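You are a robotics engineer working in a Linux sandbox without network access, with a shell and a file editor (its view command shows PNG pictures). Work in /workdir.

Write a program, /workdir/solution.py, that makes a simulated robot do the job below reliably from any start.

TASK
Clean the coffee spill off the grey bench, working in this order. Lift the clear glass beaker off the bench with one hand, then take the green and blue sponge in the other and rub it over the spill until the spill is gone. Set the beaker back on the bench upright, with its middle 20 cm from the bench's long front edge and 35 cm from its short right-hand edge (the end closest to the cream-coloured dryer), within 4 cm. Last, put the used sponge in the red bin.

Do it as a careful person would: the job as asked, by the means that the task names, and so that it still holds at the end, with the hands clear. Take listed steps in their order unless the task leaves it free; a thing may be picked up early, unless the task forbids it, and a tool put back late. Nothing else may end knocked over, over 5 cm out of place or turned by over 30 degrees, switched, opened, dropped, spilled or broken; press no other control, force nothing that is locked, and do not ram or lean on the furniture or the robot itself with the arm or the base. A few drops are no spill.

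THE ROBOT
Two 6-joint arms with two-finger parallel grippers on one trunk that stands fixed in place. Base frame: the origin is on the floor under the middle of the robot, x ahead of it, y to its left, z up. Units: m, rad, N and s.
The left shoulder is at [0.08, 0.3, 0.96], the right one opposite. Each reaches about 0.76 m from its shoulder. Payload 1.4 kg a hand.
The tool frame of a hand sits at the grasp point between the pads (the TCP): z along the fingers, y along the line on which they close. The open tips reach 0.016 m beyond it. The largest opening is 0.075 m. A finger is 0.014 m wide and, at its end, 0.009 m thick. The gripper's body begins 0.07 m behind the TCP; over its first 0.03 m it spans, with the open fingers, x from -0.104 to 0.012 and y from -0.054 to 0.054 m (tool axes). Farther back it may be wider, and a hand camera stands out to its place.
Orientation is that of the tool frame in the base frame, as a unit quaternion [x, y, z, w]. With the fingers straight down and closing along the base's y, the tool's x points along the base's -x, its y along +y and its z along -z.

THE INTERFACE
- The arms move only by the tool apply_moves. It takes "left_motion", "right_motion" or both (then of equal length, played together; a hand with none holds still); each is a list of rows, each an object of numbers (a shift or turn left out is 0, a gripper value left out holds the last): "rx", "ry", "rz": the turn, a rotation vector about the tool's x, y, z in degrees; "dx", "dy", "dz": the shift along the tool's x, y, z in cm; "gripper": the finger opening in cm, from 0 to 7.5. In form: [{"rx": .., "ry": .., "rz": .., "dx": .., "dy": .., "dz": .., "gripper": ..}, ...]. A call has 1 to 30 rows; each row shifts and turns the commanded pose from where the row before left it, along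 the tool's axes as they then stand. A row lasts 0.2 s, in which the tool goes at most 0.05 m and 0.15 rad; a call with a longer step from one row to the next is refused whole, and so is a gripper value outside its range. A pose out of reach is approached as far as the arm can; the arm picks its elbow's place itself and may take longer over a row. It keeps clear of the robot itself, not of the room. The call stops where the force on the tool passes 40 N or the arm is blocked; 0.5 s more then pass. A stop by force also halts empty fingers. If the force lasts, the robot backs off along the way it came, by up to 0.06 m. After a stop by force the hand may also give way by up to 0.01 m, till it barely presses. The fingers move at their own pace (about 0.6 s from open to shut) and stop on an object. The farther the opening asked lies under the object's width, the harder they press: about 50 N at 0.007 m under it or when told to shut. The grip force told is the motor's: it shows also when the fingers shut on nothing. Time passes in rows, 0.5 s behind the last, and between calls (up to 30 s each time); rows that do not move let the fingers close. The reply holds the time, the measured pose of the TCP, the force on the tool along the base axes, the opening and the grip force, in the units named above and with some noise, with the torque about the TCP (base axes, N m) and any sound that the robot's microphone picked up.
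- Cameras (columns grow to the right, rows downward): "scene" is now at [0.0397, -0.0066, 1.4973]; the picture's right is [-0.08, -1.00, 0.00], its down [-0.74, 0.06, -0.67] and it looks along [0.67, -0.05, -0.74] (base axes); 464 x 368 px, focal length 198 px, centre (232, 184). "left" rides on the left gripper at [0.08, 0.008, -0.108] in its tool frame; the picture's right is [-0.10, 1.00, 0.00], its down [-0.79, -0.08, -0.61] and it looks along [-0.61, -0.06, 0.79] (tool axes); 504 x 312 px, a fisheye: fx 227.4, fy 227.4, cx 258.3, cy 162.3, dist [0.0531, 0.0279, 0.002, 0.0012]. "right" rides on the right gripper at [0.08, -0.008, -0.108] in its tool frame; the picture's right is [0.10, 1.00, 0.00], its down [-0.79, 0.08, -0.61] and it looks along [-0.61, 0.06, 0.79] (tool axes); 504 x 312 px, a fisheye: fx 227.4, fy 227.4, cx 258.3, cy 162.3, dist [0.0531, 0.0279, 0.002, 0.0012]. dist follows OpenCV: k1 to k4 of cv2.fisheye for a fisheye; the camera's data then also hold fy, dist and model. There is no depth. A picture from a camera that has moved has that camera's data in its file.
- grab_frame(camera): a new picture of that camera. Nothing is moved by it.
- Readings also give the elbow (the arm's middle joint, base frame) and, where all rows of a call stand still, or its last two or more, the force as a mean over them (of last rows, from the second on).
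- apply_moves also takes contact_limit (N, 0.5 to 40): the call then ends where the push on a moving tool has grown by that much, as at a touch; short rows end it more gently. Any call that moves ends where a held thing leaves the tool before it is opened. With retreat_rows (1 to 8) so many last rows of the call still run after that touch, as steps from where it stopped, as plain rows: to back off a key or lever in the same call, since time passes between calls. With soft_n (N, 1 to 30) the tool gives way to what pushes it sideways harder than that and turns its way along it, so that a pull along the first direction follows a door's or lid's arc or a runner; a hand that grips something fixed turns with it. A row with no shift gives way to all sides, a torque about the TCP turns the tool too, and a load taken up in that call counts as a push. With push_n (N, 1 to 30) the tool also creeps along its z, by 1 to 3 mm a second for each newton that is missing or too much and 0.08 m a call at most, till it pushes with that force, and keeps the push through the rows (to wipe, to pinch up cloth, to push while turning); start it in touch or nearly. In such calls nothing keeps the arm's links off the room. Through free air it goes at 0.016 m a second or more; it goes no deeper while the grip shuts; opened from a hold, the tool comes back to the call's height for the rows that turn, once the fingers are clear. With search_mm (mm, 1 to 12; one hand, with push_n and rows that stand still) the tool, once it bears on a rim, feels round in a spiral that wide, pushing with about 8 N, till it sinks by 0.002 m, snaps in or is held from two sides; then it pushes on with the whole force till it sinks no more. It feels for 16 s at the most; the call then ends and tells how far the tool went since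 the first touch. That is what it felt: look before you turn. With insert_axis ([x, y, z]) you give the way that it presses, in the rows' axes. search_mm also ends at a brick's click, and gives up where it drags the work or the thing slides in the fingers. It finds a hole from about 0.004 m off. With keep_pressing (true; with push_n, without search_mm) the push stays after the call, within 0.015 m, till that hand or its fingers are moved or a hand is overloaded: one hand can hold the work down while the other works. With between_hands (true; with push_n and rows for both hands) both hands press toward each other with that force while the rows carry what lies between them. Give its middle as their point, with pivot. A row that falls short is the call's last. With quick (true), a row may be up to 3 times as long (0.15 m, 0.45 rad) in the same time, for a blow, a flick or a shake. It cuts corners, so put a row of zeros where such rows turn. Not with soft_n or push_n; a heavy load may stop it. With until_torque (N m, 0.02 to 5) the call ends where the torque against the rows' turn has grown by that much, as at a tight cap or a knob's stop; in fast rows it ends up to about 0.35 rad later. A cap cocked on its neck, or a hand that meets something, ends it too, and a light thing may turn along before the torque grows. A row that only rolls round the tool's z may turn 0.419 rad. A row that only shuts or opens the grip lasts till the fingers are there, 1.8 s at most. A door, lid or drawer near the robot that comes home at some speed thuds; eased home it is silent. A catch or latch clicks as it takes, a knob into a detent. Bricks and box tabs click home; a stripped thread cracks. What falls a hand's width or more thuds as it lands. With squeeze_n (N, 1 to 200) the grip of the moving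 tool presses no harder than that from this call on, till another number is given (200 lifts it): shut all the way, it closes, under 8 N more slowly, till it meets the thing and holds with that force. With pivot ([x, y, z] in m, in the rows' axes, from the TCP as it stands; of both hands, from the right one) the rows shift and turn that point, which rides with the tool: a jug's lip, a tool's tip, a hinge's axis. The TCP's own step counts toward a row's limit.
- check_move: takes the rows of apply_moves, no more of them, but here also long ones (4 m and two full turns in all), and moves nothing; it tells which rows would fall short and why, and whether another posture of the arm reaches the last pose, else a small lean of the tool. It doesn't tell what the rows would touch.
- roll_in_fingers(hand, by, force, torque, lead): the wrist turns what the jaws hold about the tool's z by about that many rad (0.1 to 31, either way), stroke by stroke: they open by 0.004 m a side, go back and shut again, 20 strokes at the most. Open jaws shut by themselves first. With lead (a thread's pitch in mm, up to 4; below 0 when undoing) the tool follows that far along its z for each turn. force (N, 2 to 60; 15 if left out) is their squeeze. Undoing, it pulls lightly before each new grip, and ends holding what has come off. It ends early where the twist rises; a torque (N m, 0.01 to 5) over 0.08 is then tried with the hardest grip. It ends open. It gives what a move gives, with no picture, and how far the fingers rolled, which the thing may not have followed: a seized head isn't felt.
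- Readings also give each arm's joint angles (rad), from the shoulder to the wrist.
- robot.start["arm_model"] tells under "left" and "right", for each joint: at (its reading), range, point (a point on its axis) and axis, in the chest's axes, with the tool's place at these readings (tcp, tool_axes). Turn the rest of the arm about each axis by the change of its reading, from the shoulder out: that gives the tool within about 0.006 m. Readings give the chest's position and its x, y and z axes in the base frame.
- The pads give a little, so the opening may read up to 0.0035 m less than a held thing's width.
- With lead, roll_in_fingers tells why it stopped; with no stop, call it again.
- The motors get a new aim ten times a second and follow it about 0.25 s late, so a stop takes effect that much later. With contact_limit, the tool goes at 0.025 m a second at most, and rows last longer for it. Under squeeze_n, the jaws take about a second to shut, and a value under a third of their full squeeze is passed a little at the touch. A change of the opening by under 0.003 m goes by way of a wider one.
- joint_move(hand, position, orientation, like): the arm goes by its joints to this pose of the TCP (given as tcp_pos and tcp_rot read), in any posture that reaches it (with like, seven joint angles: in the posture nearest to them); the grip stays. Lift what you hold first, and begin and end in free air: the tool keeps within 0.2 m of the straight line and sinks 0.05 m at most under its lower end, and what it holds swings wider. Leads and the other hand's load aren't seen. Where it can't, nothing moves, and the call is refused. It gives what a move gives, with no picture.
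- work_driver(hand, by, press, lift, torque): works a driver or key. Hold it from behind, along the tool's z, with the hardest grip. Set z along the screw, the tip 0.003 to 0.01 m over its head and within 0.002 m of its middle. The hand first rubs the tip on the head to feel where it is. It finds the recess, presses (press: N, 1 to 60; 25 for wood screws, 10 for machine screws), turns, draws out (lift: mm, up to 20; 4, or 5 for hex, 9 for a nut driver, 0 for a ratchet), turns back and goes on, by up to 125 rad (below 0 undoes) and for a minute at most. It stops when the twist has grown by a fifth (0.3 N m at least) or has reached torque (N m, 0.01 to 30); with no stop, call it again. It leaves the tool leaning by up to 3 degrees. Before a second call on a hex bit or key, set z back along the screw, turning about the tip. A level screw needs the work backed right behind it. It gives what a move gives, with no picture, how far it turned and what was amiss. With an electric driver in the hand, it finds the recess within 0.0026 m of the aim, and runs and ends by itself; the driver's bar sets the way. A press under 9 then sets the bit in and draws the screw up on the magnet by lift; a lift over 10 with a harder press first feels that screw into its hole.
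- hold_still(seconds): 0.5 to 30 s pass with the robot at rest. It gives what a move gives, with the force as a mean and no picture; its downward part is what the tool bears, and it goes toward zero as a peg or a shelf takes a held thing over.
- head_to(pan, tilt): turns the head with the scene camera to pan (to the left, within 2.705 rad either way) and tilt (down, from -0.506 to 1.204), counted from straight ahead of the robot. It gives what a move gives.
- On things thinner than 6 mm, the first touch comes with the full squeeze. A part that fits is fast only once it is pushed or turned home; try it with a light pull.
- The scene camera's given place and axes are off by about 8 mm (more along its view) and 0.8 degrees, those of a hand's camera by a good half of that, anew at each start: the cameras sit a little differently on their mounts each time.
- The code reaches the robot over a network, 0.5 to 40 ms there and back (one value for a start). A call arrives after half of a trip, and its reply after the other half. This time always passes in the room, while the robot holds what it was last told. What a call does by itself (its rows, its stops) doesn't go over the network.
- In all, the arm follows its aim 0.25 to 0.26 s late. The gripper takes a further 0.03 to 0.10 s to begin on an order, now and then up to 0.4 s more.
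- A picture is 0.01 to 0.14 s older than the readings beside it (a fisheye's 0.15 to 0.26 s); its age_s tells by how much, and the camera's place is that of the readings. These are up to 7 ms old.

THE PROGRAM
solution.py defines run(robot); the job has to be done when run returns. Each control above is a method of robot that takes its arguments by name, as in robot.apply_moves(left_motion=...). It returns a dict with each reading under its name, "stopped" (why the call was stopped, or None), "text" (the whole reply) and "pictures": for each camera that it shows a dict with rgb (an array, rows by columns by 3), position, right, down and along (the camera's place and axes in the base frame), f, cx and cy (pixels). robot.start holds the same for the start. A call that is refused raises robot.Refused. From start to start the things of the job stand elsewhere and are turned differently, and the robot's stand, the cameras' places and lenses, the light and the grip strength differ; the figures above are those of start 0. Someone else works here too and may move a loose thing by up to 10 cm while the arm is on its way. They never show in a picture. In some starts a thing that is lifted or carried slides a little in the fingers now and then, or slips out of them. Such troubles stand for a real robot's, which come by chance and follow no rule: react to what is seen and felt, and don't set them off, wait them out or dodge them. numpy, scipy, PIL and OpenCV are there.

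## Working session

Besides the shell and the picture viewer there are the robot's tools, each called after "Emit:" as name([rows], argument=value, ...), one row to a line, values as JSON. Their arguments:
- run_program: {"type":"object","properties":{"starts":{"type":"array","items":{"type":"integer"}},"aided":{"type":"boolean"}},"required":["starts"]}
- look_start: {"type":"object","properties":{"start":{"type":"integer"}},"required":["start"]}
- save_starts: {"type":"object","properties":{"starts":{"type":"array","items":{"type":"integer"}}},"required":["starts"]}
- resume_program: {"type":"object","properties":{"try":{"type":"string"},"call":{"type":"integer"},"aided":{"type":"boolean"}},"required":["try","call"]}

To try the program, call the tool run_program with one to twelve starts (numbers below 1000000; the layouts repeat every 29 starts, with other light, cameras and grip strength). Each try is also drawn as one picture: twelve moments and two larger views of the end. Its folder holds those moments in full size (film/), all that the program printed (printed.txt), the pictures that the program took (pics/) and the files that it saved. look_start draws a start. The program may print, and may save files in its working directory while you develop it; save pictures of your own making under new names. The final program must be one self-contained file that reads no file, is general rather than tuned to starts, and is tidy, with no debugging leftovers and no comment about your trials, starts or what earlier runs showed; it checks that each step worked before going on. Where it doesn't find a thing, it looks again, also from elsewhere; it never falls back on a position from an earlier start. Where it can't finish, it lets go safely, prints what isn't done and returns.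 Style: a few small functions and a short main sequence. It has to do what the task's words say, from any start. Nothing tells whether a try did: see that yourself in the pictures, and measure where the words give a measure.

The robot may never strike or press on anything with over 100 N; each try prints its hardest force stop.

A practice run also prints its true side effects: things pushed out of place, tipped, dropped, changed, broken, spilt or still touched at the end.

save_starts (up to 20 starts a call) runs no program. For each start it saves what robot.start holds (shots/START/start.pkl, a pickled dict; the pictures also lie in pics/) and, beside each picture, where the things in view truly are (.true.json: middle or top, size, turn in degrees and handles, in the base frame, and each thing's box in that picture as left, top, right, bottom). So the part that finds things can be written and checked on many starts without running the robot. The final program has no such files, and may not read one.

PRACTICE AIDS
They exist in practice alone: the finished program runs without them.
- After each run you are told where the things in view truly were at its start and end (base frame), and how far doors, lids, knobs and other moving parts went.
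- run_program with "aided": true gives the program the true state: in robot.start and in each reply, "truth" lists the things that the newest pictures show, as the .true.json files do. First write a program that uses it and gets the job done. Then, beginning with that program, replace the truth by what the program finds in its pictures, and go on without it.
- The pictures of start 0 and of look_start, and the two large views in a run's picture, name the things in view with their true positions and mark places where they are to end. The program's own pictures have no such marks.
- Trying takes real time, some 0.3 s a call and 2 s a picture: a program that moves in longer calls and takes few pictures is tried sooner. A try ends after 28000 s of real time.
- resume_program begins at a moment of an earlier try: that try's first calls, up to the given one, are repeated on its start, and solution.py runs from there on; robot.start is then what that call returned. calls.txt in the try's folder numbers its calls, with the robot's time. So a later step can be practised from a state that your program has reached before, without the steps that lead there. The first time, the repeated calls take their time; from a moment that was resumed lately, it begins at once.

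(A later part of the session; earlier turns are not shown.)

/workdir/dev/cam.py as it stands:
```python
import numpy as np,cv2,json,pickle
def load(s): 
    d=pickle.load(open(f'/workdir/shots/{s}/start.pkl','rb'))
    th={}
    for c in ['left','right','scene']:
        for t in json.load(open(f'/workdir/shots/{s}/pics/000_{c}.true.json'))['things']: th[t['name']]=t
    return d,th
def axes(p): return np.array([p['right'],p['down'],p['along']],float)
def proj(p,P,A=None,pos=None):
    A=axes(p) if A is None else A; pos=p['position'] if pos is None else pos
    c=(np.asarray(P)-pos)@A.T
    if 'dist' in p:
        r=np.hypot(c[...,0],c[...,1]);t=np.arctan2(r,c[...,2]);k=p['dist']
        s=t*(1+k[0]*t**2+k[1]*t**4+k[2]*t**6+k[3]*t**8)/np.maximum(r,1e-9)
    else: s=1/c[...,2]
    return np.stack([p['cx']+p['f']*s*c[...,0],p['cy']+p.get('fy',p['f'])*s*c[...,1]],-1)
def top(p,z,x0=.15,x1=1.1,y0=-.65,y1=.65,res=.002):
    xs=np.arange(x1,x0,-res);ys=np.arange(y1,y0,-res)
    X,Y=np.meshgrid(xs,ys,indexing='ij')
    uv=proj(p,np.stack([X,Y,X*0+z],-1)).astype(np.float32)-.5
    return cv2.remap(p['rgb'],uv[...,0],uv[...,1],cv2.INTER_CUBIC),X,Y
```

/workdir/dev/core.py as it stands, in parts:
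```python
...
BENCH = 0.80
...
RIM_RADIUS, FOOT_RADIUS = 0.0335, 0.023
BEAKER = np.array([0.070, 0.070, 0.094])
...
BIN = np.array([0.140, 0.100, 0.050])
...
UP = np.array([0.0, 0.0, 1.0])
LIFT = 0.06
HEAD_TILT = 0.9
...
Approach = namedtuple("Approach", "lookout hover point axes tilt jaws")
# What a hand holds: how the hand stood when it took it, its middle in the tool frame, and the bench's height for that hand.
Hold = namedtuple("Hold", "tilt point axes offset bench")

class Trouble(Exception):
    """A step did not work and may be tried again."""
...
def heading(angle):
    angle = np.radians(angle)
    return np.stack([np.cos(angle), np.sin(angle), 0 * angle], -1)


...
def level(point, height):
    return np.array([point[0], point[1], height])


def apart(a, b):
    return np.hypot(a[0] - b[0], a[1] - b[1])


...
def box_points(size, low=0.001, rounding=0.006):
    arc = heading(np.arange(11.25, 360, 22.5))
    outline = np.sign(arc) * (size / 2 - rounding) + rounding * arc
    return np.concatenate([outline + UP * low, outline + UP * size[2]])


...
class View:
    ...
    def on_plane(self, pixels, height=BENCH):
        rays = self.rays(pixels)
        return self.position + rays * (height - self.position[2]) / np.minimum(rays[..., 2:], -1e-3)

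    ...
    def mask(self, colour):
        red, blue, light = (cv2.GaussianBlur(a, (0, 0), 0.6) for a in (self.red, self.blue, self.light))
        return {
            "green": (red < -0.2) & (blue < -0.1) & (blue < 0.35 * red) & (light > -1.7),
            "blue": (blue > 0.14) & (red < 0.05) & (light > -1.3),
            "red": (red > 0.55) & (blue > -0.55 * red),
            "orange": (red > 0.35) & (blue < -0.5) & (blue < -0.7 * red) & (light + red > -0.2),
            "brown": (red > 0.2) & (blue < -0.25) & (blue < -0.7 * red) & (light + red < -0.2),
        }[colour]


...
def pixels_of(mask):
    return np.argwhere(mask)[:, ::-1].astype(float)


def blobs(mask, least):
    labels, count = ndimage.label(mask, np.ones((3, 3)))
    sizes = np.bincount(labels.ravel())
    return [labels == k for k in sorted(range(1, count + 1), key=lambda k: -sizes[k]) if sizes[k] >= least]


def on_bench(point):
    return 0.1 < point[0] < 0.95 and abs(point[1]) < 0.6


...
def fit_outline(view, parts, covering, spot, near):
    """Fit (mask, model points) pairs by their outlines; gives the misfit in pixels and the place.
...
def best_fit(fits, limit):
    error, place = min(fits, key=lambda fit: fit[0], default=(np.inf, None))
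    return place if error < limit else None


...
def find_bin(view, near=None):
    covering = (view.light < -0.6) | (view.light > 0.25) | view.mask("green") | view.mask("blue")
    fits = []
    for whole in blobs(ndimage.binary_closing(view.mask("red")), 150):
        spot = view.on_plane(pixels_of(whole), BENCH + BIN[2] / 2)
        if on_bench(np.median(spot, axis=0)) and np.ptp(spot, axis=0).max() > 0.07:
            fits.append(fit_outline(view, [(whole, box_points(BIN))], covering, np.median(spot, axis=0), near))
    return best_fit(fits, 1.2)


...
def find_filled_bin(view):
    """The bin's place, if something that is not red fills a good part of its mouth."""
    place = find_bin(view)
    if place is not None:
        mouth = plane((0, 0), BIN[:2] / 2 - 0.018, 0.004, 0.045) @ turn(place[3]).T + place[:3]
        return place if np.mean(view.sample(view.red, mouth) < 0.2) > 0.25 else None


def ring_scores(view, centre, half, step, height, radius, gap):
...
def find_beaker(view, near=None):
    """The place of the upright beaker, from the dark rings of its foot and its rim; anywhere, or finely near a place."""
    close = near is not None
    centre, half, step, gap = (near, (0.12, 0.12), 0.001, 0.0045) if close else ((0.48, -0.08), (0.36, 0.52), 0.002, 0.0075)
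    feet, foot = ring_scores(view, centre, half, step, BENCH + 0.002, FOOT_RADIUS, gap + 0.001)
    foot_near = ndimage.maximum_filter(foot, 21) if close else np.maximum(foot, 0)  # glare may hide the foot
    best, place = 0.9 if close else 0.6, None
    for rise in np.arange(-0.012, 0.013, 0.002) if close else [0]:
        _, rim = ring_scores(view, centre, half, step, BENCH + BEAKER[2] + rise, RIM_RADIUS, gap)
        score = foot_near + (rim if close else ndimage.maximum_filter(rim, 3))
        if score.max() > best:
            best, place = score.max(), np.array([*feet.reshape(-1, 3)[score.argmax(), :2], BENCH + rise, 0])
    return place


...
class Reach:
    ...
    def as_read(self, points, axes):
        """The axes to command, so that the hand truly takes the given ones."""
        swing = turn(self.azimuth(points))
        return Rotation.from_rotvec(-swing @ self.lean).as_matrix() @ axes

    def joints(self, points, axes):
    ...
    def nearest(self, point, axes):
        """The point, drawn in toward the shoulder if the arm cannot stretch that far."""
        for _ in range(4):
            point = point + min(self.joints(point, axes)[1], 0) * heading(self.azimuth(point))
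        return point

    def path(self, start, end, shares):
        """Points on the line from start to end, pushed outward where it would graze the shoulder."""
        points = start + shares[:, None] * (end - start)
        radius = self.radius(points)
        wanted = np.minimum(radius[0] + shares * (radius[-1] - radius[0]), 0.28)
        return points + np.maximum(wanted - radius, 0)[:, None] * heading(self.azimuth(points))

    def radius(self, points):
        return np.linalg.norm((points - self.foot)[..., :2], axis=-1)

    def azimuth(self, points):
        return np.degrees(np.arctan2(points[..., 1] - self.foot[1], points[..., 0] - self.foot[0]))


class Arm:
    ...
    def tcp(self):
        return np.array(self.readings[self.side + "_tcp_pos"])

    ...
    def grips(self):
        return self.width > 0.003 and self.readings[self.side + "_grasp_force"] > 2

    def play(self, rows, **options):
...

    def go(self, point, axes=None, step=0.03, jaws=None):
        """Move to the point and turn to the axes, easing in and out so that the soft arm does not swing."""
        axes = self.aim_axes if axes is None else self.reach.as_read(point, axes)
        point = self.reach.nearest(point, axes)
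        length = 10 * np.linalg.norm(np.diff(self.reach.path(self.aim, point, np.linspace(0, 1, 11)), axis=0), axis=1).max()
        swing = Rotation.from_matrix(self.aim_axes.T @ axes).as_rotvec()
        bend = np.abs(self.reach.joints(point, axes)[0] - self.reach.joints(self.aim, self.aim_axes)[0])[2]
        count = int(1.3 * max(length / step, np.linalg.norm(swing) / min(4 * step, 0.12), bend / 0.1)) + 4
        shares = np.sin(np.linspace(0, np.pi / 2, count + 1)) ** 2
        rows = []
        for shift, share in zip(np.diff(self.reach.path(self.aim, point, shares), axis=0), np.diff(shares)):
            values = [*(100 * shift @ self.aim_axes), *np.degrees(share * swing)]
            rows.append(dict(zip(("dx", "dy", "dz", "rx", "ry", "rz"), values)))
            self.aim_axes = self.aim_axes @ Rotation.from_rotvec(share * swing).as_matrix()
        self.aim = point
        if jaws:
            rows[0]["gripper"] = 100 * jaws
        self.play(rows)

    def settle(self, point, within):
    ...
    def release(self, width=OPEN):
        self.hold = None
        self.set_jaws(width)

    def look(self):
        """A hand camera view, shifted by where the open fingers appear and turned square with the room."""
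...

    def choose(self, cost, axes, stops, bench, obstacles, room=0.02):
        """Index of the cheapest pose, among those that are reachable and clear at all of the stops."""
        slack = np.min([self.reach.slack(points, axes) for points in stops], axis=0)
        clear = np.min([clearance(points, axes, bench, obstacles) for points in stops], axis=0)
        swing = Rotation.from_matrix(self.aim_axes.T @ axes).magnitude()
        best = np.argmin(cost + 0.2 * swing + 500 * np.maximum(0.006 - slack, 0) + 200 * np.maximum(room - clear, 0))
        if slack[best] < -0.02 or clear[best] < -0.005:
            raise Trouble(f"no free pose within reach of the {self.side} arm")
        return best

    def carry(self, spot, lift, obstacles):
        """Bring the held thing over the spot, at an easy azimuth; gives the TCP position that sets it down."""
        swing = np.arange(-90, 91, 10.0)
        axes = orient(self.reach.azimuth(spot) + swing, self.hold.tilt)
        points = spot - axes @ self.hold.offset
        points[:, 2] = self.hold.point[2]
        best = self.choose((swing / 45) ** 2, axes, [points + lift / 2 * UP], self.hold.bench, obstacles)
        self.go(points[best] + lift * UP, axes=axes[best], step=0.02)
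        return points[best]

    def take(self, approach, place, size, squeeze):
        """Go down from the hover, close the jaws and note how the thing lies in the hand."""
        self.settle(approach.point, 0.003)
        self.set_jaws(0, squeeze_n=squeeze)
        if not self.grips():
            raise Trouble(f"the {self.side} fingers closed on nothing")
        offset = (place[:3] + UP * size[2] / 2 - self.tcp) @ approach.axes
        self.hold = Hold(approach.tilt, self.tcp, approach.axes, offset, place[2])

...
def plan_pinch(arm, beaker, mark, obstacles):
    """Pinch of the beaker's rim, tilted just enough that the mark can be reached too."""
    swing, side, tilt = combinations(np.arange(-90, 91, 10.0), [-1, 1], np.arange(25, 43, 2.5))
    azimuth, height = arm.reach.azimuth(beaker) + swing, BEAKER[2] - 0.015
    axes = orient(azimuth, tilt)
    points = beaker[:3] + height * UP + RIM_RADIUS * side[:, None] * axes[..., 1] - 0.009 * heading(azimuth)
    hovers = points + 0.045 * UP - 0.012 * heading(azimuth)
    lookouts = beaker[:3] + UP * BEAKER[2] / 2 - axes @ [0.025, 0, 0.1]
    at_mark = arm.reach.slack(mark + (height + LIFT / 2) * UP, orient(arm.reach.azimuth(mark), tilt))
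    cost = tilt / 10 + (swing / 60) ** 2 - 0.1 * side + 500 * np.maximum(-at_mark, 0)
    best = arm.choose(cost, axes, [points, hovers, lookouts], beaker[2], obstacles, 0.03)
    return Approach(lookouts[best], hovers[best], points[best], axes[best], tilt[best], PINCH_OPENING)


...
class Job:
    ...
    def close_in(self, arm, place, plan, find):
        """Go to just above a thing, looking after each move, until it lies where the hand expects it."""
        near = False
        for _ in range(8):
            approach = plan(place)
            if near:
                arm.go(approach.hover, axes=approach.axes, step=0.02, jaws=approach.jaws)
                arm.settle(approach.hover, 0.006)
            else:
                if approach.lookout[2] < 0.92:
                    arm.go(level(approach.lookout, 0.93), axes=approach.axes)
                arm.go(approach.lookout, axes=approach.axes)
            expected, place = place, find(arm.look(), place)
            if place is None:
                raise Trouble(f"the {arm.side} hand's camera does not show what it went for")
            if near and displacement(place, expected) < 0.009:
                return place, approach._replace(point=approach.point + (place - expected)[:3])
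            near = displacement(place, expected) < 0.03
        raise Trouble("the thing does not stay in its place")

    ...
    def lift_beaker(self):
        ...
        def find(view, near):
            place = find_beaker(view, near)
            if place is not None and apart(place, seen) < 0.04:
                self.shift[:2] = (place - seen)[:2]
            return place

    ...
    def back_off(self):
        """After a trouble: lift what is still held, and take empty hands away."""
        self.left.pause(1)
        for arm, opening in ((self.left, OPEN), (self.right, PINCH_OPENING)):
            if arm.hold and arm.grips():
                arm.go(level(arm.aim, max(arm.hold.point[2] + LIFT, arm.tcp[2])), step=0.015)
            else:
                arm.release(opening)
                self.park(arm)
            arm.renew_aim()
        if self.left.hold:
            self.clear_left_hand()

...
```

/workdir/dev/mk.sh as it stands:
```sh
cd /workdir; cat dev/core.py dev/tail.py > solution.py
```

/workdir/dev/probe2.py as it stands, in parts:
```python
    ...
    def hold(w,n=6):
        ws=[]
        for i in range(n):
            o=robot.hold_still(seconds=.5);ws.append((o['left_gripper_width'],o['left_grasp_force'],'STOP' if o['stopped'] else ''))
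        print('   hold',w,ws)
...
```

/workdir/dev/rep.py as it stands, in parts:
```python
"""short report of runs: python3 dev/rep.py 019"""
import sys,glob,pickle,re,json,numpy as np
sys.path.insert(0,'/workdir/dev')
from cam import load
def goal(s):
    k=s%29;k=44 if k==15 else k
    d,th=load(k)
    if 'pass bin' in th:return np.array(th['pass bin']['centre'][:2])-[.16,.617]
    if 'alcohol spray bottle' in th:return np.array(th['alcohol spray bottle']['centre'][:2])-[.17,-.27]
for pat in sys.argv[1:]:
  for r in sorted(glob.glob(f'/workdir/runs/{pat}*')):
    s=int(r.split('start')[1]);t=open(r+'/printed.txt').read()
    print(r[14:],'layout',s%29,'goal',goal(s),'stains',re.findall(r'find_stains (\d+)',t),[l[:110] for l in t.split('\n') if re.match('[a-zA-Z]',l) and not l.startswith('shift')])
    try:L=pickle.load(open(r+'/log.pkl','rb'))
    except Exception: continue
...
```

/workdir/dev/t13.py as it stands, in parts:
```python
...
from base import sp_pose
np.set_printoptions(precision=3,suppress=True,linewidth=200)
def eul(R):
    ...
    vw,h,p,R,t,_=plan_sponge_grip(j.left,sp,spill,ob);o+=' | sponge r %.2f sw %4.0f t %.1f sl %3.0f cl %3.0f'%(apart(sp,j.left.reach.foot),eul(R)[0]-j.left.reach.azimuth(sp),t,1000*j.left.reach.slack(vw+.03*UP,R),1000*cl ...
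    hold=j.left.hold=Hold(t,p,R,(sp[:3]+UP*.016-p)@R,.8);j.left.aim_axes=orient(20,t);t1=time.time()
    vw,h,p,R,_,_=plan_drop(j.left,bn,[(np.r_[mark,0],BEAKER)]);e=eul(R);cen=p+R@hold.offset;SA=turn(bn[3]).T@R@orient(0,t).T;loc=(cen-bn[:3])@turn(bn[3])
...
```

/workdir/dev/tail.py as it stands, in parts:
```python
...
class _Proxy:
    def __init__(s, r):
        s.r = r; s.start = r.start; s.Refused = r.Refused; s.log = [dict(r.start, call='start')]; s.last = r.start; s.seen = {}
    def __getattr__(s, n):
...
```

```bash
cd /workdir && cp dev/core.py dev/core_v5.py && python3 - <<'E'
import re
p='dev/core.py';s=open(p).read()
def rep(a,b):
    global s
    assert s.count(a)==1,(s.count(a),a)
    s=s.replace(a,b)
rep("LIFT = 0.06","LIFT = 0.05")
rep('''            "red": (red > 0.55) & (blue > -0.55 * red),
''','''            "red": (red > 0.55) & (blue > -0.55 * red),
            "deep red": (red > 0.85) & (blue > -0.55 * red),
''')
rep('''    for whole in blobs(ndimage.binary_closing(view.mask("red")), 150):
        spot = view.on_plane(pixels_of(whole), BENCH + BIN[2] / 2)
        if on_bench(np.median(spot, axis=0)) and np.ptp(spot, axis=0).max() > 0.07:
            fits.append(fit_outline(view, [(whole, box_points(BIN))], covering, np.median(spot, axis=0), near))
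    return best_fit(fits, 1.2)
''','''    for colour in ("red", "deep red"):  # the bin's glow tints pale things beside it
        for whole in blobs(ndimage.binary_closing(view.mask(colour)), 150):
            spot = view.on_plane(pixels_of(whole), BENCH + BIN[2] / 2)
            if on_bench(np.median(spot, axis=0)) and np.ptp(spot, axis=0).max() > 0.07:
                fits.append(fit_outline(view, [(whole, box_points(BIN))], covering, np.median(spot, axis=0), near))
    return best_fit(fits, 1.2)
''')
rep("best, place = 0.9 if close else 0.6, None","best, place = 0.6, None")
rep("np.arange(-0.012, 0.013, 0.002) if close","np.arange(-0.014, 0.019, 0.002) if close")
rep('''# What a hand holds: how the hand stood when it took it, its middle in the tool frame, and the bench's height for that hand.
Hold = namedtuple("Hold", "tilt point axes offset bench")''','''# What a hand holds: how the hand stood when it took it, its middle in the tool frame, and the bench's height for that hand.
Hold = namedtuple("Hold", "tilt point axes width offset bench")''')
rep('''        return self.width > 0.003 and self.readings[self.side + "_grasp_force"] > 2
''','''        """Whether the jaws are shut on something, and have not slid to its edge since they took it."""
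        least = self.hold.width / 2 if self.hold else 0.003
        return self.width > least and self.readings[self.side + "_grasp_force"] > 2
''')
rep("self.hold = Hold(approach.tilt, self.tcp, approach.axes, offset, place[2])","self.hold = Hold(approach.tilt, self.tcp, approach.axes, self.width, offset, place[2])")
rep('''    def go(self, point, axes=None, step=0.03, jaws=None):
        """Move to the point and turn to the axes, easing in and out so that the soft arm does not swing."""
        axes = self.aim_axes if axes is None else self.reach.as_read(point, axes)
        point = self.reach.nearest(point, axes)
        length = 10 * np.linalg.norm(np.diff(self.reach.path(self.aim, point, np.linspace(0, 1, 11)), axis=0), axis=1).max()
        swing = Rotation.from_matrix(self.aim_axes.T @ axes).as_rotvec()
        bend = np.abs(self.reach.joints(point, axes)[0] - self.reach.joints(self.aim, self.aim_axes)[0])[2]
        count = int(1.3 * max(length / step, np.linalg.norm(swing) / min(4 * step, 0.12), bend / 0.1)) + 4
        shares = np.sin(np.linspace(0, np.pi / 2, count + 1)) ** 2
        rows = []
        for shift, share in zip(np.diff(self.reach.path(self.aim, point, shares), axis=0), np.diff(shares)):
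            values = [*(100 * shift @ self.aim_axes), *np.degrees(share * swing)]
            rows.append(dict(zip(("dx", "dy", "dz", "rx", "ry", "rz"), values)))
            self.aim_axes = self.aim_axes @ Rotation.from_rotvec(share * swing).as_matrix()
        self.aim = point
        if jaws:
            rows[0]["gripper"] = 100 * jaws
        self.play(rows)
''','''    def go(self, point, axes=None, step=0.03, jaws=None, legs=1):
        """Move to the point and turn to the axes, easing each leg in and out so that the soft arm does not swing."""
        axes = self.aim_axes if axes is None else self.reach.as_read(point, axes)
        start, point = self.aim, self.reach.nearest(point, axes)
        length = 10 * np.linalg.norm(np.diff(self.reach.path(start, point, np.linspace(0, 1, 11)), axis=0), axis=1).max()
        swing = Rotation.from_matrix(self.aim_axes.T @ axes).as_rotvec()
        bend = np.abs(self.reach.joints(point, axes)[0] - self.reach.joints(start, self.aim_axes)[0])[2]
        count = int(1.3 * max(length / step, np.linalg.norm(swing) / min(4 * step, 0.12), bend / 0.1) / legs) + 4
        for leg in range(legs):
            shares = (leg + np.sin(np.linspace(0, np.pi / 2, count + 1)) ** 2) / legs
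            rows = []
            for aim, share in zip(self.reach.path(start, point, shares[1:]), np.diff(shares)):
                values = [*(100 * (aim - self.aim) @ self.aim_axes), *np.degrees(share * swing)]
                rows.append(dict(zip(("dx", "dy", "dz", "rx", "ry", "rz"), values)))
                self.aim, self.aim_axes = aim, self.aim_axes @ Rotation.from_rotvec(share * swing).as_matrix()
            if jaws:
                rows[0]["gripper"] = 100 * jaws
            self.play(rows)
''')
rep('''        radius = self.radius(points)
        wanted = np.minimum(radius[0] + shares * (radius[-1] - radius[0]), 0.28)
        return points + np.maximum(wanted - radius, 0)[:, None] * heading(self.azimuth(points))
''','''        wanted = np.minimum(np.interp(shares, [0, 1], [self.radius(start), self.radius(end)]), 0.28)
        return points + np.maximum(wanted - self.radius(points), 0)[:, None] * heading(self.azimuth(points))
''')
rep('''        """Bring the held thing over the spot, at an easy azimuth; gives the TCP position that sets it down."""''',
'''        """Bring the held thing over the spot, checking the grip on the way; gives the TCP position that sets it down."""''')
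rep("self.go(points[best] + lift * UP, axes=axes[best], step=0.02)","self.go(points[best] + lift * UP, axes=axes[best], step=0.02, legs=int(apart(points[best], self.aim) / 0.05) + 1)")
rep("azimuth, height = arm.reach.azimuth(beaker) + swing, BEAKER[2] - 0.015","azimuth, height = arm.reach.azimuth(beaker) + swing, BEAKER[2] - 0.025")
rep('''    points = beaker[:3] + height * UP + RIM_RADIUS * side[:, None] * axes[..., 1] - 0.009 * heading(azimuth)
    hovers = points + 0.045 * UP - 0.012 * heading(azimuth)
''','''    wall = beaker[:3] + RIM_RADIUS * side[:, None] * axes[..., 1]
    points = wall + height * UP + np.interp(tilt, [25, 42.5], [-0.0035, 0.005])[:, None] * heading(azimuth)
    hovers = wall + (BEAKER[2] + 0.03) * UP - 0.021 * heading(azimuth)
''')
rep('''            expected, place = place, find(arm.look(), place)
            if place is None:
                raise Trouble(f"the {arm.side} hand's camera does not show what it went for")
''','''            expected, place = place, arm.spot(find, place)
''')
rep('''    def choose(self, cost,''','''    def spot(self, find, near):
        """The place of a thing in the hand camera's view: from here, or else from higher up and from either side."""
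        here, place = self.aim, find(self.look(), near)
        for side in (0, -1, 1):
            if place is None:
                self.go(here + 0.04 * UP, step=0.02)
                self.go(self.aim + 0.035 * heading(self.reach.azimuth(here) + 180 + 60 * side), step=0.02)
                place = find(self.look(), near)
                self.go(here + 0.04 * UP, step=0.02)
        if place is None:
            raise Trouble(f"the {self.side} hand's camera does not show what it went for")
        return place

    def choose(self, cost,''')
rep('''            if place is not None and apart(place, seen) < 0.04:
                self.shift[:2] = (place - seen)[:2]
''','''            if place is not None:
                if apart(place, seen) > 0.045:
                    raise Trouble("the beaker has been moved")
                self.shift[:2] = (place - seen)[:2]
''')
rep('''            if arm.hold and arm.grips():
                arm.go(level(arm.aim, max(arm.hold.point[2] + LIFT, arm.tcp[2])), step=0.015)
            else:
                arm.release(opening)
''','''            if arm.hold and arm.grips():
                arm.go(level(arm.aim, max(arm.hold.point[2] + LIFT, arm.tcp[2])), step=0.015)
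            else:
                slid, arm.hold = arm.hold and arm.width > 0.0012, None
                if slid:
                    arm.go(arm.aim - 0.02 * UP, step=0.008)
                arm.release(opening)
''')
open(p,'w').write(s)

p='dev/tail.py';s=open(p).read()
rep("np.set_printoptions(","""import builtins as _bi
_LOG = open('log.txt', 'w')
def print(*a):
    _bi.print(*a, file=_LOG, flush=True)
    if _tb.extract_stack()[-2].name in ('persist', 'run', 'renew_aim') and not str(a[0]).startswith('shift'): _bi.print(*a)
np.set_printoptions(""")
open(p,'w').write(s)
p='dev/rep.py';s=open(p).read()
rep("t=open(r+'/printed.txt').read()","t=open((glob.glob(r+'/log.txt')+[r+'/printed.txt'])[0]).read()")
open(p,'w').write(s)
p='dev/t13.py';s=open(p).read()
rep("Hold(t,p,R,(sp","Hold(t,p,R,.04,(sp")
open(p,'w').write(s)
E
python3 dev/t13.py | cut -c1-75; sh dev/mk.sh
```

```text
 0 [ 0.58 -0.1 ] pinch r 0.36 sw  -10 t 27.5 side  1 sl 141 cl  53 | sponge
 1 [ 0.38 -0.05] pinch r 0.22 sw  -10 t 25.0 side  1 sl  57 cl  53 | sponge
 2 [ 0.5  -0.03] pinch r 0.35 sw  -10 t 25.0 side  1 sl 134 cl  53 | sponge
 3 [ 0.58 -0.01] pinch r 0.42 sw  -10 t 35.0 side  1 sl 135 cl  54 | sponge
 4 [ 0.58 -0.19] pinch r 0.49 sw  -10 t 25.0 side  1 sl  36 cl  53 | sponge
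 5 [ 0.54 -0.15] pinch r 0.36 sw  -10 t 25.0 side  1 sl 133 cl  53 | sponge
 6 [ 0.43 -0.11] pinch r 0.30 sw  -10 t 25.0 side  1 sl 134 cl  53 | sponge
 7 [ 0.54 -0.15] pinch r 0.38 sw  -10 t 25.0 side  1 sl 130 cl  53 | sponge
 8 [ 0.52 -0.05] pinch r 0.38 sw  -10 t 25.0 side  1 sl 131 cl  53 | sponge
 9 [ 0.46 -0.01] pinch r 0.55 sw    0 t 27.5 side  1 sl  -3 cl  53 | sponge
10 [ 0.58 -0.09] pinch r 0.36 sw  -10 t 30.0 side  1 sl 150 cl  53 | sponge
11 [ 0.55 -0.11] pinch r 0.35 sw  -10 t 25.0 side  1 sl 134 cl  53 | sponge
12 [ 0.58 -0.12] pinch r 0.35 sw  -10 t 27.5 side  1 sl 142 cl  53 | sponge
13 [0.49 0.01] pinch r 0.41 sw  -10 t 25.0 side  1 sl 108 cl  53 | sponge r
14 [ 0.47 -0.03] pinch r 0.40 sw  -10 t 25.0 side  1 sl 121 cl  53 | sponge
44 [ 0.47 -0.04] pinch r 0.32 sw  -10 t 25.0 side  1 sl 135 cl  53 | sponge
16 [ 0.59 -0.2 ] pinch r 0.37 sw  -10 t 25.0 side  1 sl 131 cl  53 | sponge
17 [0.57 0.01] pinch r 0.49 sw  -10 t 37.5 side  1 sl  87 cl  54 | sponge r
18 [ 0.59 -0.09] pinch r 0.50 sw  -10 t 30.0 side  1 sl  51 cl  53 | sponge
19 [ 0.57 -0.1 ] pinch r 0.58 sw   30 t 35.0 side  1 sl   9 cl  30 | sponge
20 [ 0.58 -0.09] pinch r 0.42 sw  -10 t 30.0 side  1 sl 121 cl  53 | sponge
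21 [ 0.44 -0.04] pinch r 0.31 sw  -10 t 25.0 side  1 sl 134 cl  53 | sponge
22 [ 0.53 -0.14] pinch r 0.35 sw  -10 t 25.0 side  1 sl 134 cl  53 | sponge
23 [ 0.47 -0.1 ] pinch r 0.43 sw    0 t 25.0 side  1 sl 100 cl  37 | sponge
24 [0.54 0.06] pinch r 0.35 sw  -10 t 37.5 side  1 sl 174 cl  54 | sponge r
25 [ 0.59 -0.  ] pinch r 0.37 sw  -10 t 40.0 side  1 sl 187 cl  54 | sponge
26 [ 0.53 -0.04] pinch r 0.34 sw  -10 t 25.0 side  1 sl 134 cl  53 | sponge
27 [ 0.42 -0.06] pinch r 0.35 sw  -10 t 25.0 side  1 sl 134 cl  53 | sponge
28 [0.43 0.01] pinch r 0.33 sw  -10 t 25.0 side  1 sl 134 cl  53 | sponge r
```

Emit:
run_program(starts=[41,46,53,56], aided=true)

```text
start 41: the program ran to its end; ended at 202 s after 104 calls; force stops 0; side effects: none; picture: runs/028_start41/film.png
truly, at the start (base frame, m): lab beaker middle [0.409, -0.236, 0.847], turned -175.0 degrees; sponge middle [0.489, 0.086, 0.816]; reject bin middle [0.758, 0.191, 0.825], turned 17.0 degrees; antistatic brush middle [0.684, -0.2, 0.817], turned -20.0 degrees; pass bin middle [0.74, 0.515, 0.825], turned -90.0 degrees; alcohol spray bottle middle [0.75, -0.37, 0.912], turned 110.0 degrees
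truly, at the end (base frame, m): lab beaker middle [0.575, -0.091, 0.847], turned -139.0 degrees; sponge middle [0.765, 0.199, 0.82]; reject bin middle [0.758, 0.191, 0.825], turned 17.0 degrees
truly, parts that move: alcohol spray bottle trigger turns from 0 (shut) to 20 (open) degrees: -0 at the start, -0 to -0 on the way, -0 at the end; dryer drawer slides from 0 (shut) to 160 (open) mm: 0 at the start, 0 to 0 on the way, 0 at the end; dryer heat switch turns from 0 (shut) to 90 (open) degrees: 0 at the start, 0 to 0 on the way, 0 at the end; dryer start button slides from 0 (shut) to 4 (open) mm: -0 at the start, -0 to -0 on the way, -0 at the end; dryer power switch turns from 0 (shut) to 90 (open) degrees: 0 at the start, 0 to 0 on the way, 0 at the end; press ram slides from 0 (shut) to 31 (open) mm: -0 at the start, -0 to -0 on the way, -0 at the end; press lever turns from 0 (shut) to 65 (open) degrees: -0 at the start, -0 to -0 on the way, -0 at the end; parts scale tare button slides from 0 (shut) to 2 (open) mm: -0 at the start, -0 to -0 on the way, -0 at the end

start 46: the program ran to its end; ended at 197 s after 100 calls; force stops 0; side effects: none; picture: runs/028_start46/film.png
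truly, at the start (base frame, m): lab beaker middle [0.542, -0.227, 0.847], turned -64.0 degrees; sponge middle [0.438, 0.287, 0.816]; reject bin middle [0.795, 0.255, 0.825], turned 167.0 degrees; antistatic brush middle [0.649, -0.1, 0.817], turned -20.0 degrees; alcohol spray bottle middle [0.75, -0.27, 0.912], turned 110.0 degrees; alcohol spray bottle trigger middle [0.76, -0.299, 0.98], turned to -0.0 degrees (shut 0.0, open 20.0)
truly, at the end (base frame, m): lab beaker middle [0.571, 0.005, 0.847], turned -12.0 degrees; sponge middle [0.789, 0.261, 0.836]; reject bin middle [0.796, 0.255, 0.825], turned 167.0 degrees
truly, parts that move: alcohol spray bottle trigger turns from 0 (shut) to 20 (open) degrees: -0 at the start, -0 to -0 on the way, -0 at the end; dryer start button slides from 0 (shut) to 4 (open) mm: -0 at the start, -0 to -0 on the way, -0 at the end; dryer drawer slides from 0 (shut) to 160 (open) mm: 0 at the start, 0 to 0 on the way, 0 at the end; dryer heat switch turns from 0 (shut) to 90 (open) degrees: 0 at the start, 0 to 0 on the way, 0 at the end; dryer power switch turns from 0 (shut) to 90 (open) degrees: 0 at the start, 0 to 0 on the way, 0 at the end; press ram slides from 0 (shut) to 31 (open) mm: -0 at the start, -0 to -0 on the way, -0 at the end; press lever turns from 0 (shut) to 65 (open) degrees: -0 at the start, -0 to -0 on the way, -0 at the end; parts scale tare button slides from 0 (shut) to 2 (open) mm: -0 at the start, -0 to -0 on the way, -0 at the end

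start 53: the program ran to its end; ended at 197 s after 98 calls; force stops 0; side effects: none; picture: runs/028_start53/film.png
truly, at the start (base frame, m): lab beaker middle [0.399, -0.23, 0.847], turned 80.0 degrees; sponge middle [0.408, 0.248, 0.816]; reject bin middle [0.616, 0.283, 0.825], turned -125.0 degrees; antistatic brush middle [0.541, -0.05, 0.817], turned -20.0 degrees; alcohol spray bottle middle [0.7, -0.22, 0.912], turned 110.0 degrees; alcohol spray bottle trigger middle [0.71, -0.249, 0.98], turned to -0.0 degrees (shut 0.0, open 20.0)
truly, at the end (base frame, m): lab beaker middle [0.531, 0.051, 0.847], turned 134.0 degrees; sponge middle [0.614, 0.28, 0.82]; reject bin middle [0.616, 0.283, 0.825], turned -125.0 degrees
truly, parts that move: alcohol spray bottle trigger turns from 0 (shut) to 20 (open) degrees: -0 at the start, -0 to -0 on the way, -0 at the end; dryer drawer slides from 0 (shut) to 160 (open) mm: 0 at the start, 0 to 0 on the way, 0 at the end; dryer heat switch turns from 0 (shut) to 90 (open) degrees: 0 at the start, 0 to 0 on the way, 0 at the end; dryer start button slides from 0 (shut) to 4 (open) mm: -0 at the start, -0 to -0 on the way, -0 at the end; dryer power switch turns from 0 (shut) to 90 (open) degrees: 0 at the start, 0 to 0 on the way, 0 at the end; parts scale tare button slides from 0 (shut) to 2 (open) mm: -0 at the start, -0 to -0 on the way, -0 at the end

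start 56: the program ran to its end; ended at 208 s after 106 calls; force stops 0; side effects: none; picture: runs/028_start56/film.png
truly, at the start (base frame, m): lab beaker middle [0.306, -0.053, 0.847], turned 34.0 degrees; sponge middle [0.434, 0.329, 0.816]; reject bin middle [0.593, 0.294, 0.825], turned -112.0 degrees; alcohol spray bottle middle [0.6, -0.32, 0.912], turned 110.0 degrees; alcohol spray bottle trigger middle [0.61, -0.349, 0.98], turned to -0.0 degrees (shut 0.0, open 20.0); antistatic brush middle [0.57, -0.092, 0.817], turned -20.0 degrees; pass bin middle [0.59, 0.565, 0.825], turned -90.0 degrees; dryer power switch middle [0.78, 0.145, 0.956], turned to 0.0 degrees (shut 0.0, open 90.0); dryer drawer middle [0.765, 0.06, 0.849], slid to 0.0 (shut 0.0, open 0.16)
truly, at the end (base frame, m): lab beaker middle [0.421, -0.06, 0.847], turned 26.0 degrees; sponge middle [0.595, 0.293, 0.82]; check bench top top [0.65, 0.825, 0.8], turned -90.0 degrees; reject bin middle [0.593, 0.294, 0.825], turned -112.0 degrees; press ram middle [0.585, 0.731, 0.968], slid to -0.0 (shut 0.0, open 0.031); pass bin middle [0.59, 0.565, 0.825], turned -90.0 degrees; press lever middle [0.598, 0.69, 1.078], turned to -0.0 degrees (shut 0.0, open 65.0)
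truly, parts that move: alcohol spray bottle trigger turns from 0 (shut) to 20 (open) degrees: -0 at the start, -0 to -0 on the way, -0 at the end; dryer power switch turns from 0 (shut) to 90 (open) degrees: 0 at the start, 0 to 0 on the way, 0 at the end; dryer drawer slides from 0 (shut) to 160 (open) mm: 0 at the start, 0 to 0 on the way, 0 at the end; press ram slides from 0 (shut) to 31 (open) mm: -0 at the start, -0 to -0 on the way, -0 at the end; press lever turns from 0 (shut) to 65 (open) degrees: -0 at the start, -0 to -0 on the way, -0 at the end; dryer heat switch turns from 0 (shut) to 90 (open) degrees: 0 at the start, 0 to 0 on the way, 0 at the end; dryer start button slides from 0 (shut) to 4 (open) mm: -0 at the start, -0 to -0 on the way, -0 at the end; parts scale tare button slides from 0 (shut) to 2 (open) mm: -0 at the start, -0 to -0 on the way, -0 at the end
```

```bash
cd /workdir && python3 dev/rep.py 028; sed -n 14,75p runs/028_start41/log.txt | cut -c1-190
```

```text
028_start41 layout 12 goal [ 0.58  -0.102] stains ['1470', '0', '0'] []
    elbow min L 0.78 R 0.80 sounds []
028_start46 layout 17 goal [0.58 0.  ] stains ['1288', '0', '0'] []
    elbow min L 0.93 R 0.79 sounds []
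028_start53 layout 24 goal [0.53 0.05] stains ['1418', '0', '0'] []
    elbow min L 0.97 R 0.78 sounds []
028_start56 layout 27 goal [ 0.43  -0.052] stains ['1421', '0', '0'] []
    elbow min L 0.94 R 1.43 sounds []
       find_mark [ 0.5755 -0.0941  0.8   ]
  8 lift_beaker>search>views grab_frame {'camera': 'scene'}
       find_beaker [ 0.404 -0.232  0.8    0.   ]
       plan_pinch [ 0.401  -0.1986  0.869 ] az 1 tilt 27.5 roll 0 slack 0.173
  9 t 20.1 lift_beaker>close_in>go r n22 tcp [ 0.3762 -0.2336  0.9463] err [-4. -1. -1.] w 0.0750 g 0.2 F [-3.0, -0.4, -1.4] 
 11 close_in>spot>look grab_frame {'camera': 'right'}
       find_lean [-2.  -1.7 -0.3]
       find_beaker [ 0.402 -0.236  0.802  0.   ]
       plan_pinch [ 0.3994 -0.2025  0.871 ] az 1 tilt 27.5 roll 0 slack 0.167
 12 t 23.6 lift_beaker>close_in>go r n6 tcp [ 0.3802 -0.2039  0.9288] err [-0. -1.  3.] w 0.0401 g 0.1 F [-1.9, -0.7, 0.2] 
 14 close_in>spot>look grab_frame {'camera': 'right'}
       find_lean [-1.9 -1.9 -0.3]
       find_beaker [ 0.401 -0.236  0.802  0.   ]
 15 t 28.1 take>settle>go r n11 tcp [ 0.3998 -0.2008  0.8732] err [1. 1. 5.] w 0.0401 g 0.0 F [-3.5, 0.5, 1.0] 
 16 t 29.5 take>settle>go r n4 tcp [ 0.3995 -0.2015  0.8705] err [2. 1. 4.] w 0.0401 g 0.1 F [-0.5, 0.3, 1.5] 
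 17 t 31.6 lift_beaker>take>set_jaws r n3 tcp [ 0.3991 -0.2014  0.8697] err [1. 1. 3.] w 0.0115 g 21.4 F [-3.3, 0.5, 0.6] 
 18 t 34.1 wipe>lift_beaker>go r n10 tcp [ 0.3927 -0.2031  0.9181] err [-5. -0. -8.] w 0.0114 g 22.8 F [-0.7, 0.0, -3.8] 
 19 t 35.9 wipe>carry>go r n6 tcp [ 0.4272 -0.2259  0.9216] err [-5.  0. -3.] w 0.0114 g 22.0 F [-3.6, -0.6, -1.8] 
 20 t 37.6 wipe>carry>go r n6 tcp [ 0.4629 -0.2489  0.9189] err [-4.  1. -3.] w 0.0113 g 21.9 F [-8.1, 0.5, -3.9] 
 21 t 39.3 wipe>carry>go r n6 tcp [ 0.498  -0.2726  0.9184] err [-4.  1. -1.] w 0.0113 g 21.9 F [-5.9, 0.1, -1.9] 
 22 take_sponge>search>views grab_frame {'camera': 'scene'}
        TRUE lab beaker [0.502, -0.303, 0.898] 177.0 6 ('held', array([  4., -30., -20.]), 'read-true', array([-4., -4., -0.]))
       find_sponge [  0.4888   0.0914   0.8    -78.1648]
       plan_sponge_grip [0.4804 0.1133 0.827 ] az -78 tilt 37.5 roll 0 slack 0.105
 23 t 46.5 take_sponge>close_in>go l n30 tcp [0.4791 0.1209 0.9323] err [-0.  3.  2.] w 0.0749 g 0.0 F [-3.4, 1.3, -0.1] 
 24 t 48.0 take_sponge>close_in>go l n5 tcp [0.4819 0.1192 0.8933] err [3. 1. 7.] w 0.0749 g 0.1 F [0.2, 0.5, 1.9] 
 26 close_in>spot>look grab_frame {'camera': 'left'}
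        TRUE lab beaker [0.503, -0.303, 0.899] 177.0 6 ('held', array([  5., -30., -20.]), 'read-true', array([-4., -4., -1.]))
       find_lean [-1.7  5.4  6.3]
       find_sponge [  0.4941   0.0837   0.8032 101.0314]
       plan_sponge_grip [0.4899 0.1052 0.8302] az -79 tilt 34.5 roll 0 slack 0.095
 27 t 51.4 take_sponge>close_in>go l n6 tcp [0.489  0.1064 0.8638] err [-1.  1.  4.] w 0.0749 g 0.2 F [-2.9, 2.0, 1.3] 
 29 close_in>spot>look grab_frame {'camera': 'left'}
        TRUE lab beaker [0.503, -0.304, 0.899] 177.0 6 ('held', array([  5., -31., -20.]), 'read-true', array([-4., -3., -1.]))
       find_lean [-1.6  5.5  6.6]
       find_sponge [  0.4959   0.0818   0.8029 100.9169]
 30 t 55.3 take>settle>go l n8 tcp [0.4952 0.102  0.833 ] err [ 3. -0.  7.] w 0.0749 g 0.1 F [1.7, 0.6, 1.3] 
 31 t 56.6 take>settle>go l n4 tcp [0.4914 0.1027 0.828 ] err [ 2. -1.  4.] w 0.0749 g 0.0 F [0.3, 0.8, 1.1] 
 32 t 58.9 take_sponge>take>set_jaws l n3 tcp [0.492  0.1036 0.8266] err [2. 0. 3.] w 0.0540 g 3.8 F [-0.3, 0.7, 1.2] 
 33 t 61.6 wipe>take_sponge>go l n11 tcp [0.4886 0.1054 0.8996] err [ -1.   2. -10.] w 0.0540 g 4.1 F [-0.8, 0.4, -3.5] 
 34 t 65.0 wipe>look_for_stains>go l n14 tcp [ 0.5323 -0.0097  0.9099] err [-0.  3.  2.] w 0.0540 g 3.6 F [-3.4, 3.5, -0.7] 
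 36 wipe>look_for_stains>look grab_frame {'camera': 'left'}
        TRUE sponge [0.55, -0.022, 0.902] None None ('held', array([ 18., -12.,  -8.]), 'read-true', array([ 1., -1.,  4.]))
       find_lean [-5.3  4.2  5.4]
       find_stains 1470 [ 0.5865 -0.0451] [0.088 0.102]
 37 t 68.6 wipe>rub>go l n10 tcp [ 0.5519 -0.0179  0.8723] err [1. 1. 6.] w 0.0540 g 3.6 F [-5.9, 4.8, -0.2] 
 38 t 70.2 wipe>rub>go l n5 tcp [ 0.5527 -0.0193  0.8476] err [ 2. -0.  9.] w 0.0540 g 3.7 F [2.5, -1.5, 3.2] 
 39 t 71.9 wipe>rub>go l n6 tcp [ 0.557  -0.0224  0.8277] err [ 6. -3. 22.] w 0.0541 g 4.6 F [0.0, 0.7, 4.3] 
 40 t 73.8 wipe>rub>go l n7 tcp [ 0.5386 -0.0576  0.8279] err [17.  6. 22.] w 0.0541 g 4.3 F [-4.0, 6.9, 3.6] 
 41 t 76.3 wipe>rub>go l n10 tcp [0.5849 0.0071 0.8256] err [  5. -18.  20.] w 0.0541 g 4.4 F [-6.6, 0.9, 2.0] 
 42 t 78.9 wipe>rub>go l n10 tcp [ 0.5396 -0.0616  0.8279] err [18.  2. 22.] w 0.0541 g 4.4 F [-4.2, 6.6, 2.8] 
 43 t 81.4 wipe>rub>go l n10 tcp [0.5855 0.0052 0.8251] err [  5. -20.  19.] w 0.0541 g 3.8 F [-2.9, -0.3, 2.3] 
 44 t 83.9 wipe>rub>go l n10 tcp [ 0.561  -0.0698  0.8282] err [17.  6. 23.] w 0.0541 g 4.2 F [-5.4, 7.8, 2.4] 
 45 t 86.5 wipe>rub>go l n10 tcp [ 0.6053 -0.0076  0.8265] err [  3. -16.  21.] w 0.0541 g 4.0 F [-11.0, 4.4, 2.0] 
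 46 t 89.0 wipe>rub>go l n10 tcp [ 0.5656 -0.0698  0.8274] err [21.  6. 22.] w 0.0541 g 3.9 F [0.5, 2.7, 3.0] 
 47 t 91.5 wipe>rub>go l n10 tcp [ 0.6054 -0.0081  0.8264] err [  3. -16.  21.] w 0.0541 g 4.5 F [-8.2, 3.4, 2.8] 
 48 t 93.4 wipe>rub>go l n7 tcp [ 0.5927 -0.0295  0.8274] err [17.  6. 22.] w 0.0541 g 3.6 F [-4.4, 5.0, 2.7] 
 49 t 95.6 wipe>rub>go l n8 tcp [ 0.5626 -0.0221  0.8615] err [ -0.   5. -14.] w 0.0539 g 3.8 F [-3.7, 2.4, -2.7] 
 50 t 98.1 wipe>look_for_stains>go l n10 tcp [ 0.5435 -0.015   0.8968] err [ -1.   3. -11.] w 0.0539 g 4.0 F [1.2, -1.3, -0.8] 
 52 wipe>look_for_stains>look grab_frame {'camera': 'left'}
        TRUE lab beaker [0.504, -0.305, 0.899] 177.0 6 ('held', array([  5., -31., -19.]), 'read-true', array([-4., -3., -1.]))
        TRUE sponge [0.562, -0.026, 0.884] None None ('held', array([ 18., -11., -13.]), 'read-true', array([ 1., -2.,  9.]))
```

View /workdir/runs/028_start46/film.png

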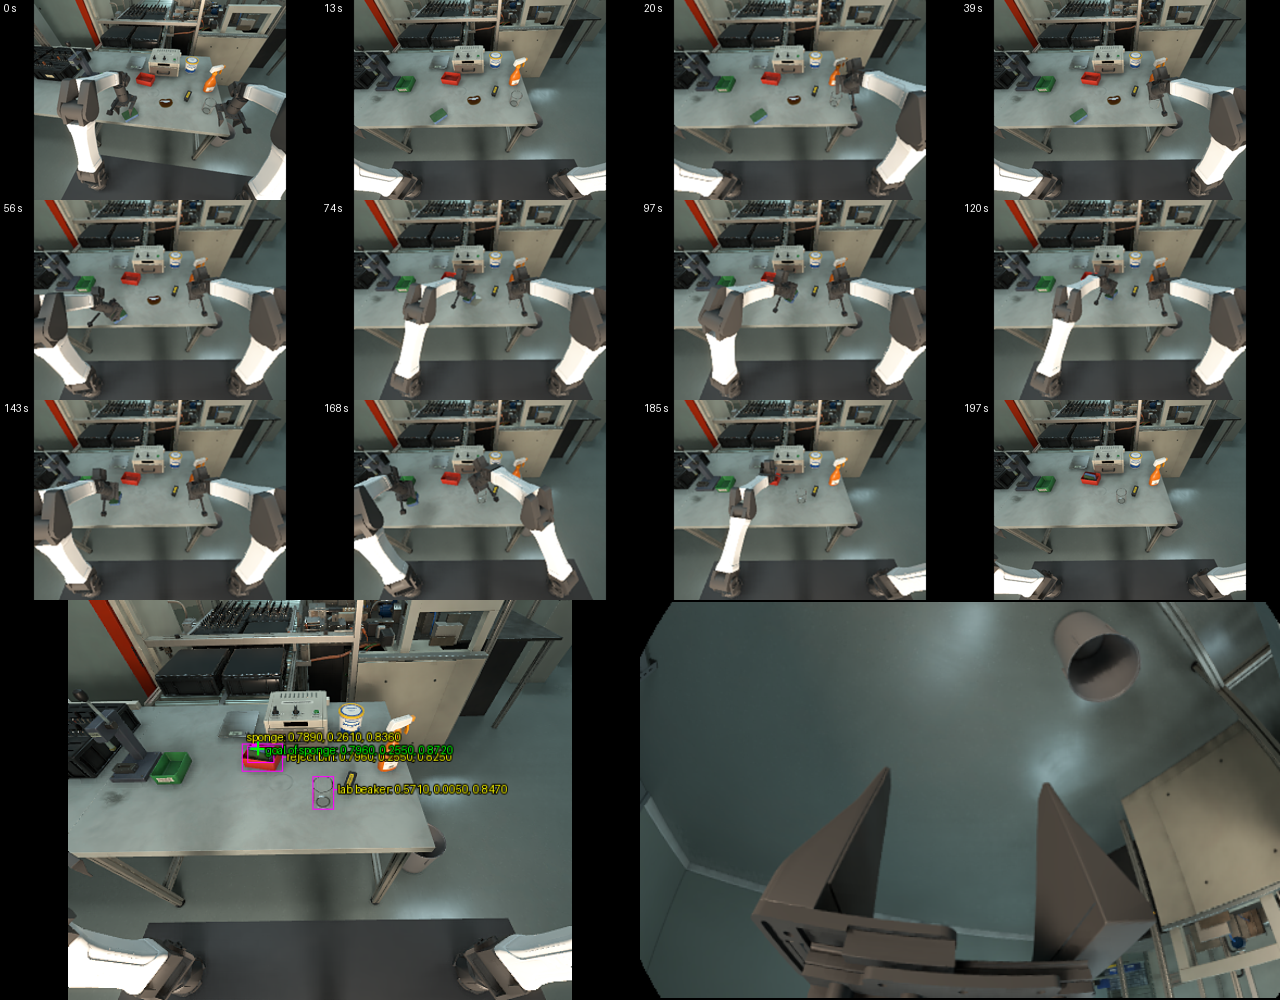

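Emit:
resume_program(try="019_start41", call=0, aided=true)

```text
refused: call: 1 to 109 in that try
```

```bash
cd /workdir && head -5 runs/019_start41/calls.txt | cut -c1-200; cat dev/slip.py | head -40; python3 - <<'E'
import re
p='dev/tail.py';s=open(p).read()
s=s.replace("s.r = r; s.start = r.start;","s.r = r; r = type('R', (), dict(start={**_pk.load(open(_BASE, 'rb'))[0], **{k: v for k, v in r.start.items() if k != 'pictures'}} if _BASE else r.start, Refused=r.Refused)); s.start = r.start;")
s=s.replace("import builtins as _bi","import builtins as _bi\n_BASE = None")
open(p,'w').write(s)
E
sh dev/mk.sh; sed -i "s#^_BASE = None#_BASE = '/workdir/runs/019_start41/log.pkl'#" solution.py
```

```text
1 1.4 s head_to
2 3.6 s apply_moves
3 7.3 s apply_moves
4 9.4 s apply_moves
5 13.2 s apply_moves
import pickle,numpy as np,sys
L=pickle.load(open('/workdir/runs/019_start41/log.pkl','rb'))
rows=[{k:float(v) for k,v in r.items()} for r in L[19]['args']['right_motion']]
n=int(sys.argv[1]);low=float(sys.argv[2]);sq=float(sys.argv[3]);sgn=float(sys.argv[4]) if len(sys.argv)>4 else 1
rows=[{k:v/n*(sgn if k=='dy' else 1) for k,v in r.items()} for r in rows for _ in range(n)]
open('/workdir/solution.py','w').write('''import numpy as np
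ROWS=%r
def show(o,tag):
    t=[t for t in o.get('truth',[]) if t['name']=='lab beaker']
    print(tag,o.get('time'),o.get('right_tcp_pos'),o.get('right_gripper_width'),o.get('right_grasp_force'),o.get('stopped'),[(x['centre'],x.get('yaw'),x.get('tilt')) for x in t],[x for x in o.get('text','').split(chr(10)) if 'sound' in x])
def run(robot):
    low,sq=%r,%r
    if sq: show(robot.apply_moves(right_motion=[{'gripper':0},{},{}],squeeze_n=sq),'sq')
    if low: show(robot.apply_moves(right_motion=[{'dz':low/5*.87,'dx':low/5*.5}]*5),'low')
    for k in range(0,len(ROWS),30):
        o=robot.apply_moves(right_motion=ROWS[k:k+30]);show(o,k)
        if o['stopped']:break
    show(robot.grab_frame(camera='right'),'pic')
    robot.hold_still(seconds=2)
    show(robot.grab_frame(camera='right'),'pic')
'''%(rows,low,sq))
```

Emit:
resume_program(try="019_start41", call=1, aided=true)

```text
start 41: the program ran to its end; ended at 275 s after 145 calls; force stops 0; side effects: none; picture: runs/029_start41/film.png
truly, at the start (base frame, m): lab beaker middle [0.409, -0.236, 0.847], turned -175.0 degrees; sponge middle [0.489, 0.086, 0.816]; reject bin middle [0.758, 0.191, 0.825], turned 17.0 degrees; antistatic brush middle [0.684, -0.2, 0.817], turned -20.0 degrees; pass bin middle [0.74, 0.515, 0.825], turned -90.0 degrees; alcohol spray bottle middle [0.75, -0.37, 0.912], turned 110.0 degrees
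truly, at the end (base frame, m): lab beaker middle [0.576, -0.089, 0.847], turned 179.0 degrees; sponge middle [0.773, 0.188, 0.82]; check bench top top [0.8, 0.775, 0.8], turned -90.0 degrees; reject bin middle [0.758, 0.191, 0.825], turned 17.0 degrees
truly, parts that move: alcohol spray bottle trigger turns from 0 (shut) to 20 (open) degrees: -0 at the start, -0 to -0 on the way, -0 at the end; dryer drawer slides from 0 (shut) to 160 (open) mm: 0 at the start, 0 to 0 on the way, 0 at the end; dryer heat switch turns from 0 (shut) to 90 (open) degrees: 0 at the start, 0 to 0 on the way, 0 at the end; dryer start button slides from 0 (shut) to 4 (open) mm: -0 at the start, -0 to -0 on the way, -0 at the end; dryer power switch turns from 0 (shut) to 90 (open) degrees: 0 at the start, 0 to 0 on the way, 0 at the end; press lever turns from 0 (shut) to 65 (open) degrees: -0 at the start, -0 to -0 on the way, -0 at the end; parts scale tare button slides from 0 (shut) to 2 (open) mm: -0 at the start, -0 to -0 on the way, -0 at the end
wipe: stopped in row 6 (right hand): the held thing left the tool; the commanded pose is now the measured one
wipe: the right hand has lost what it held
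```

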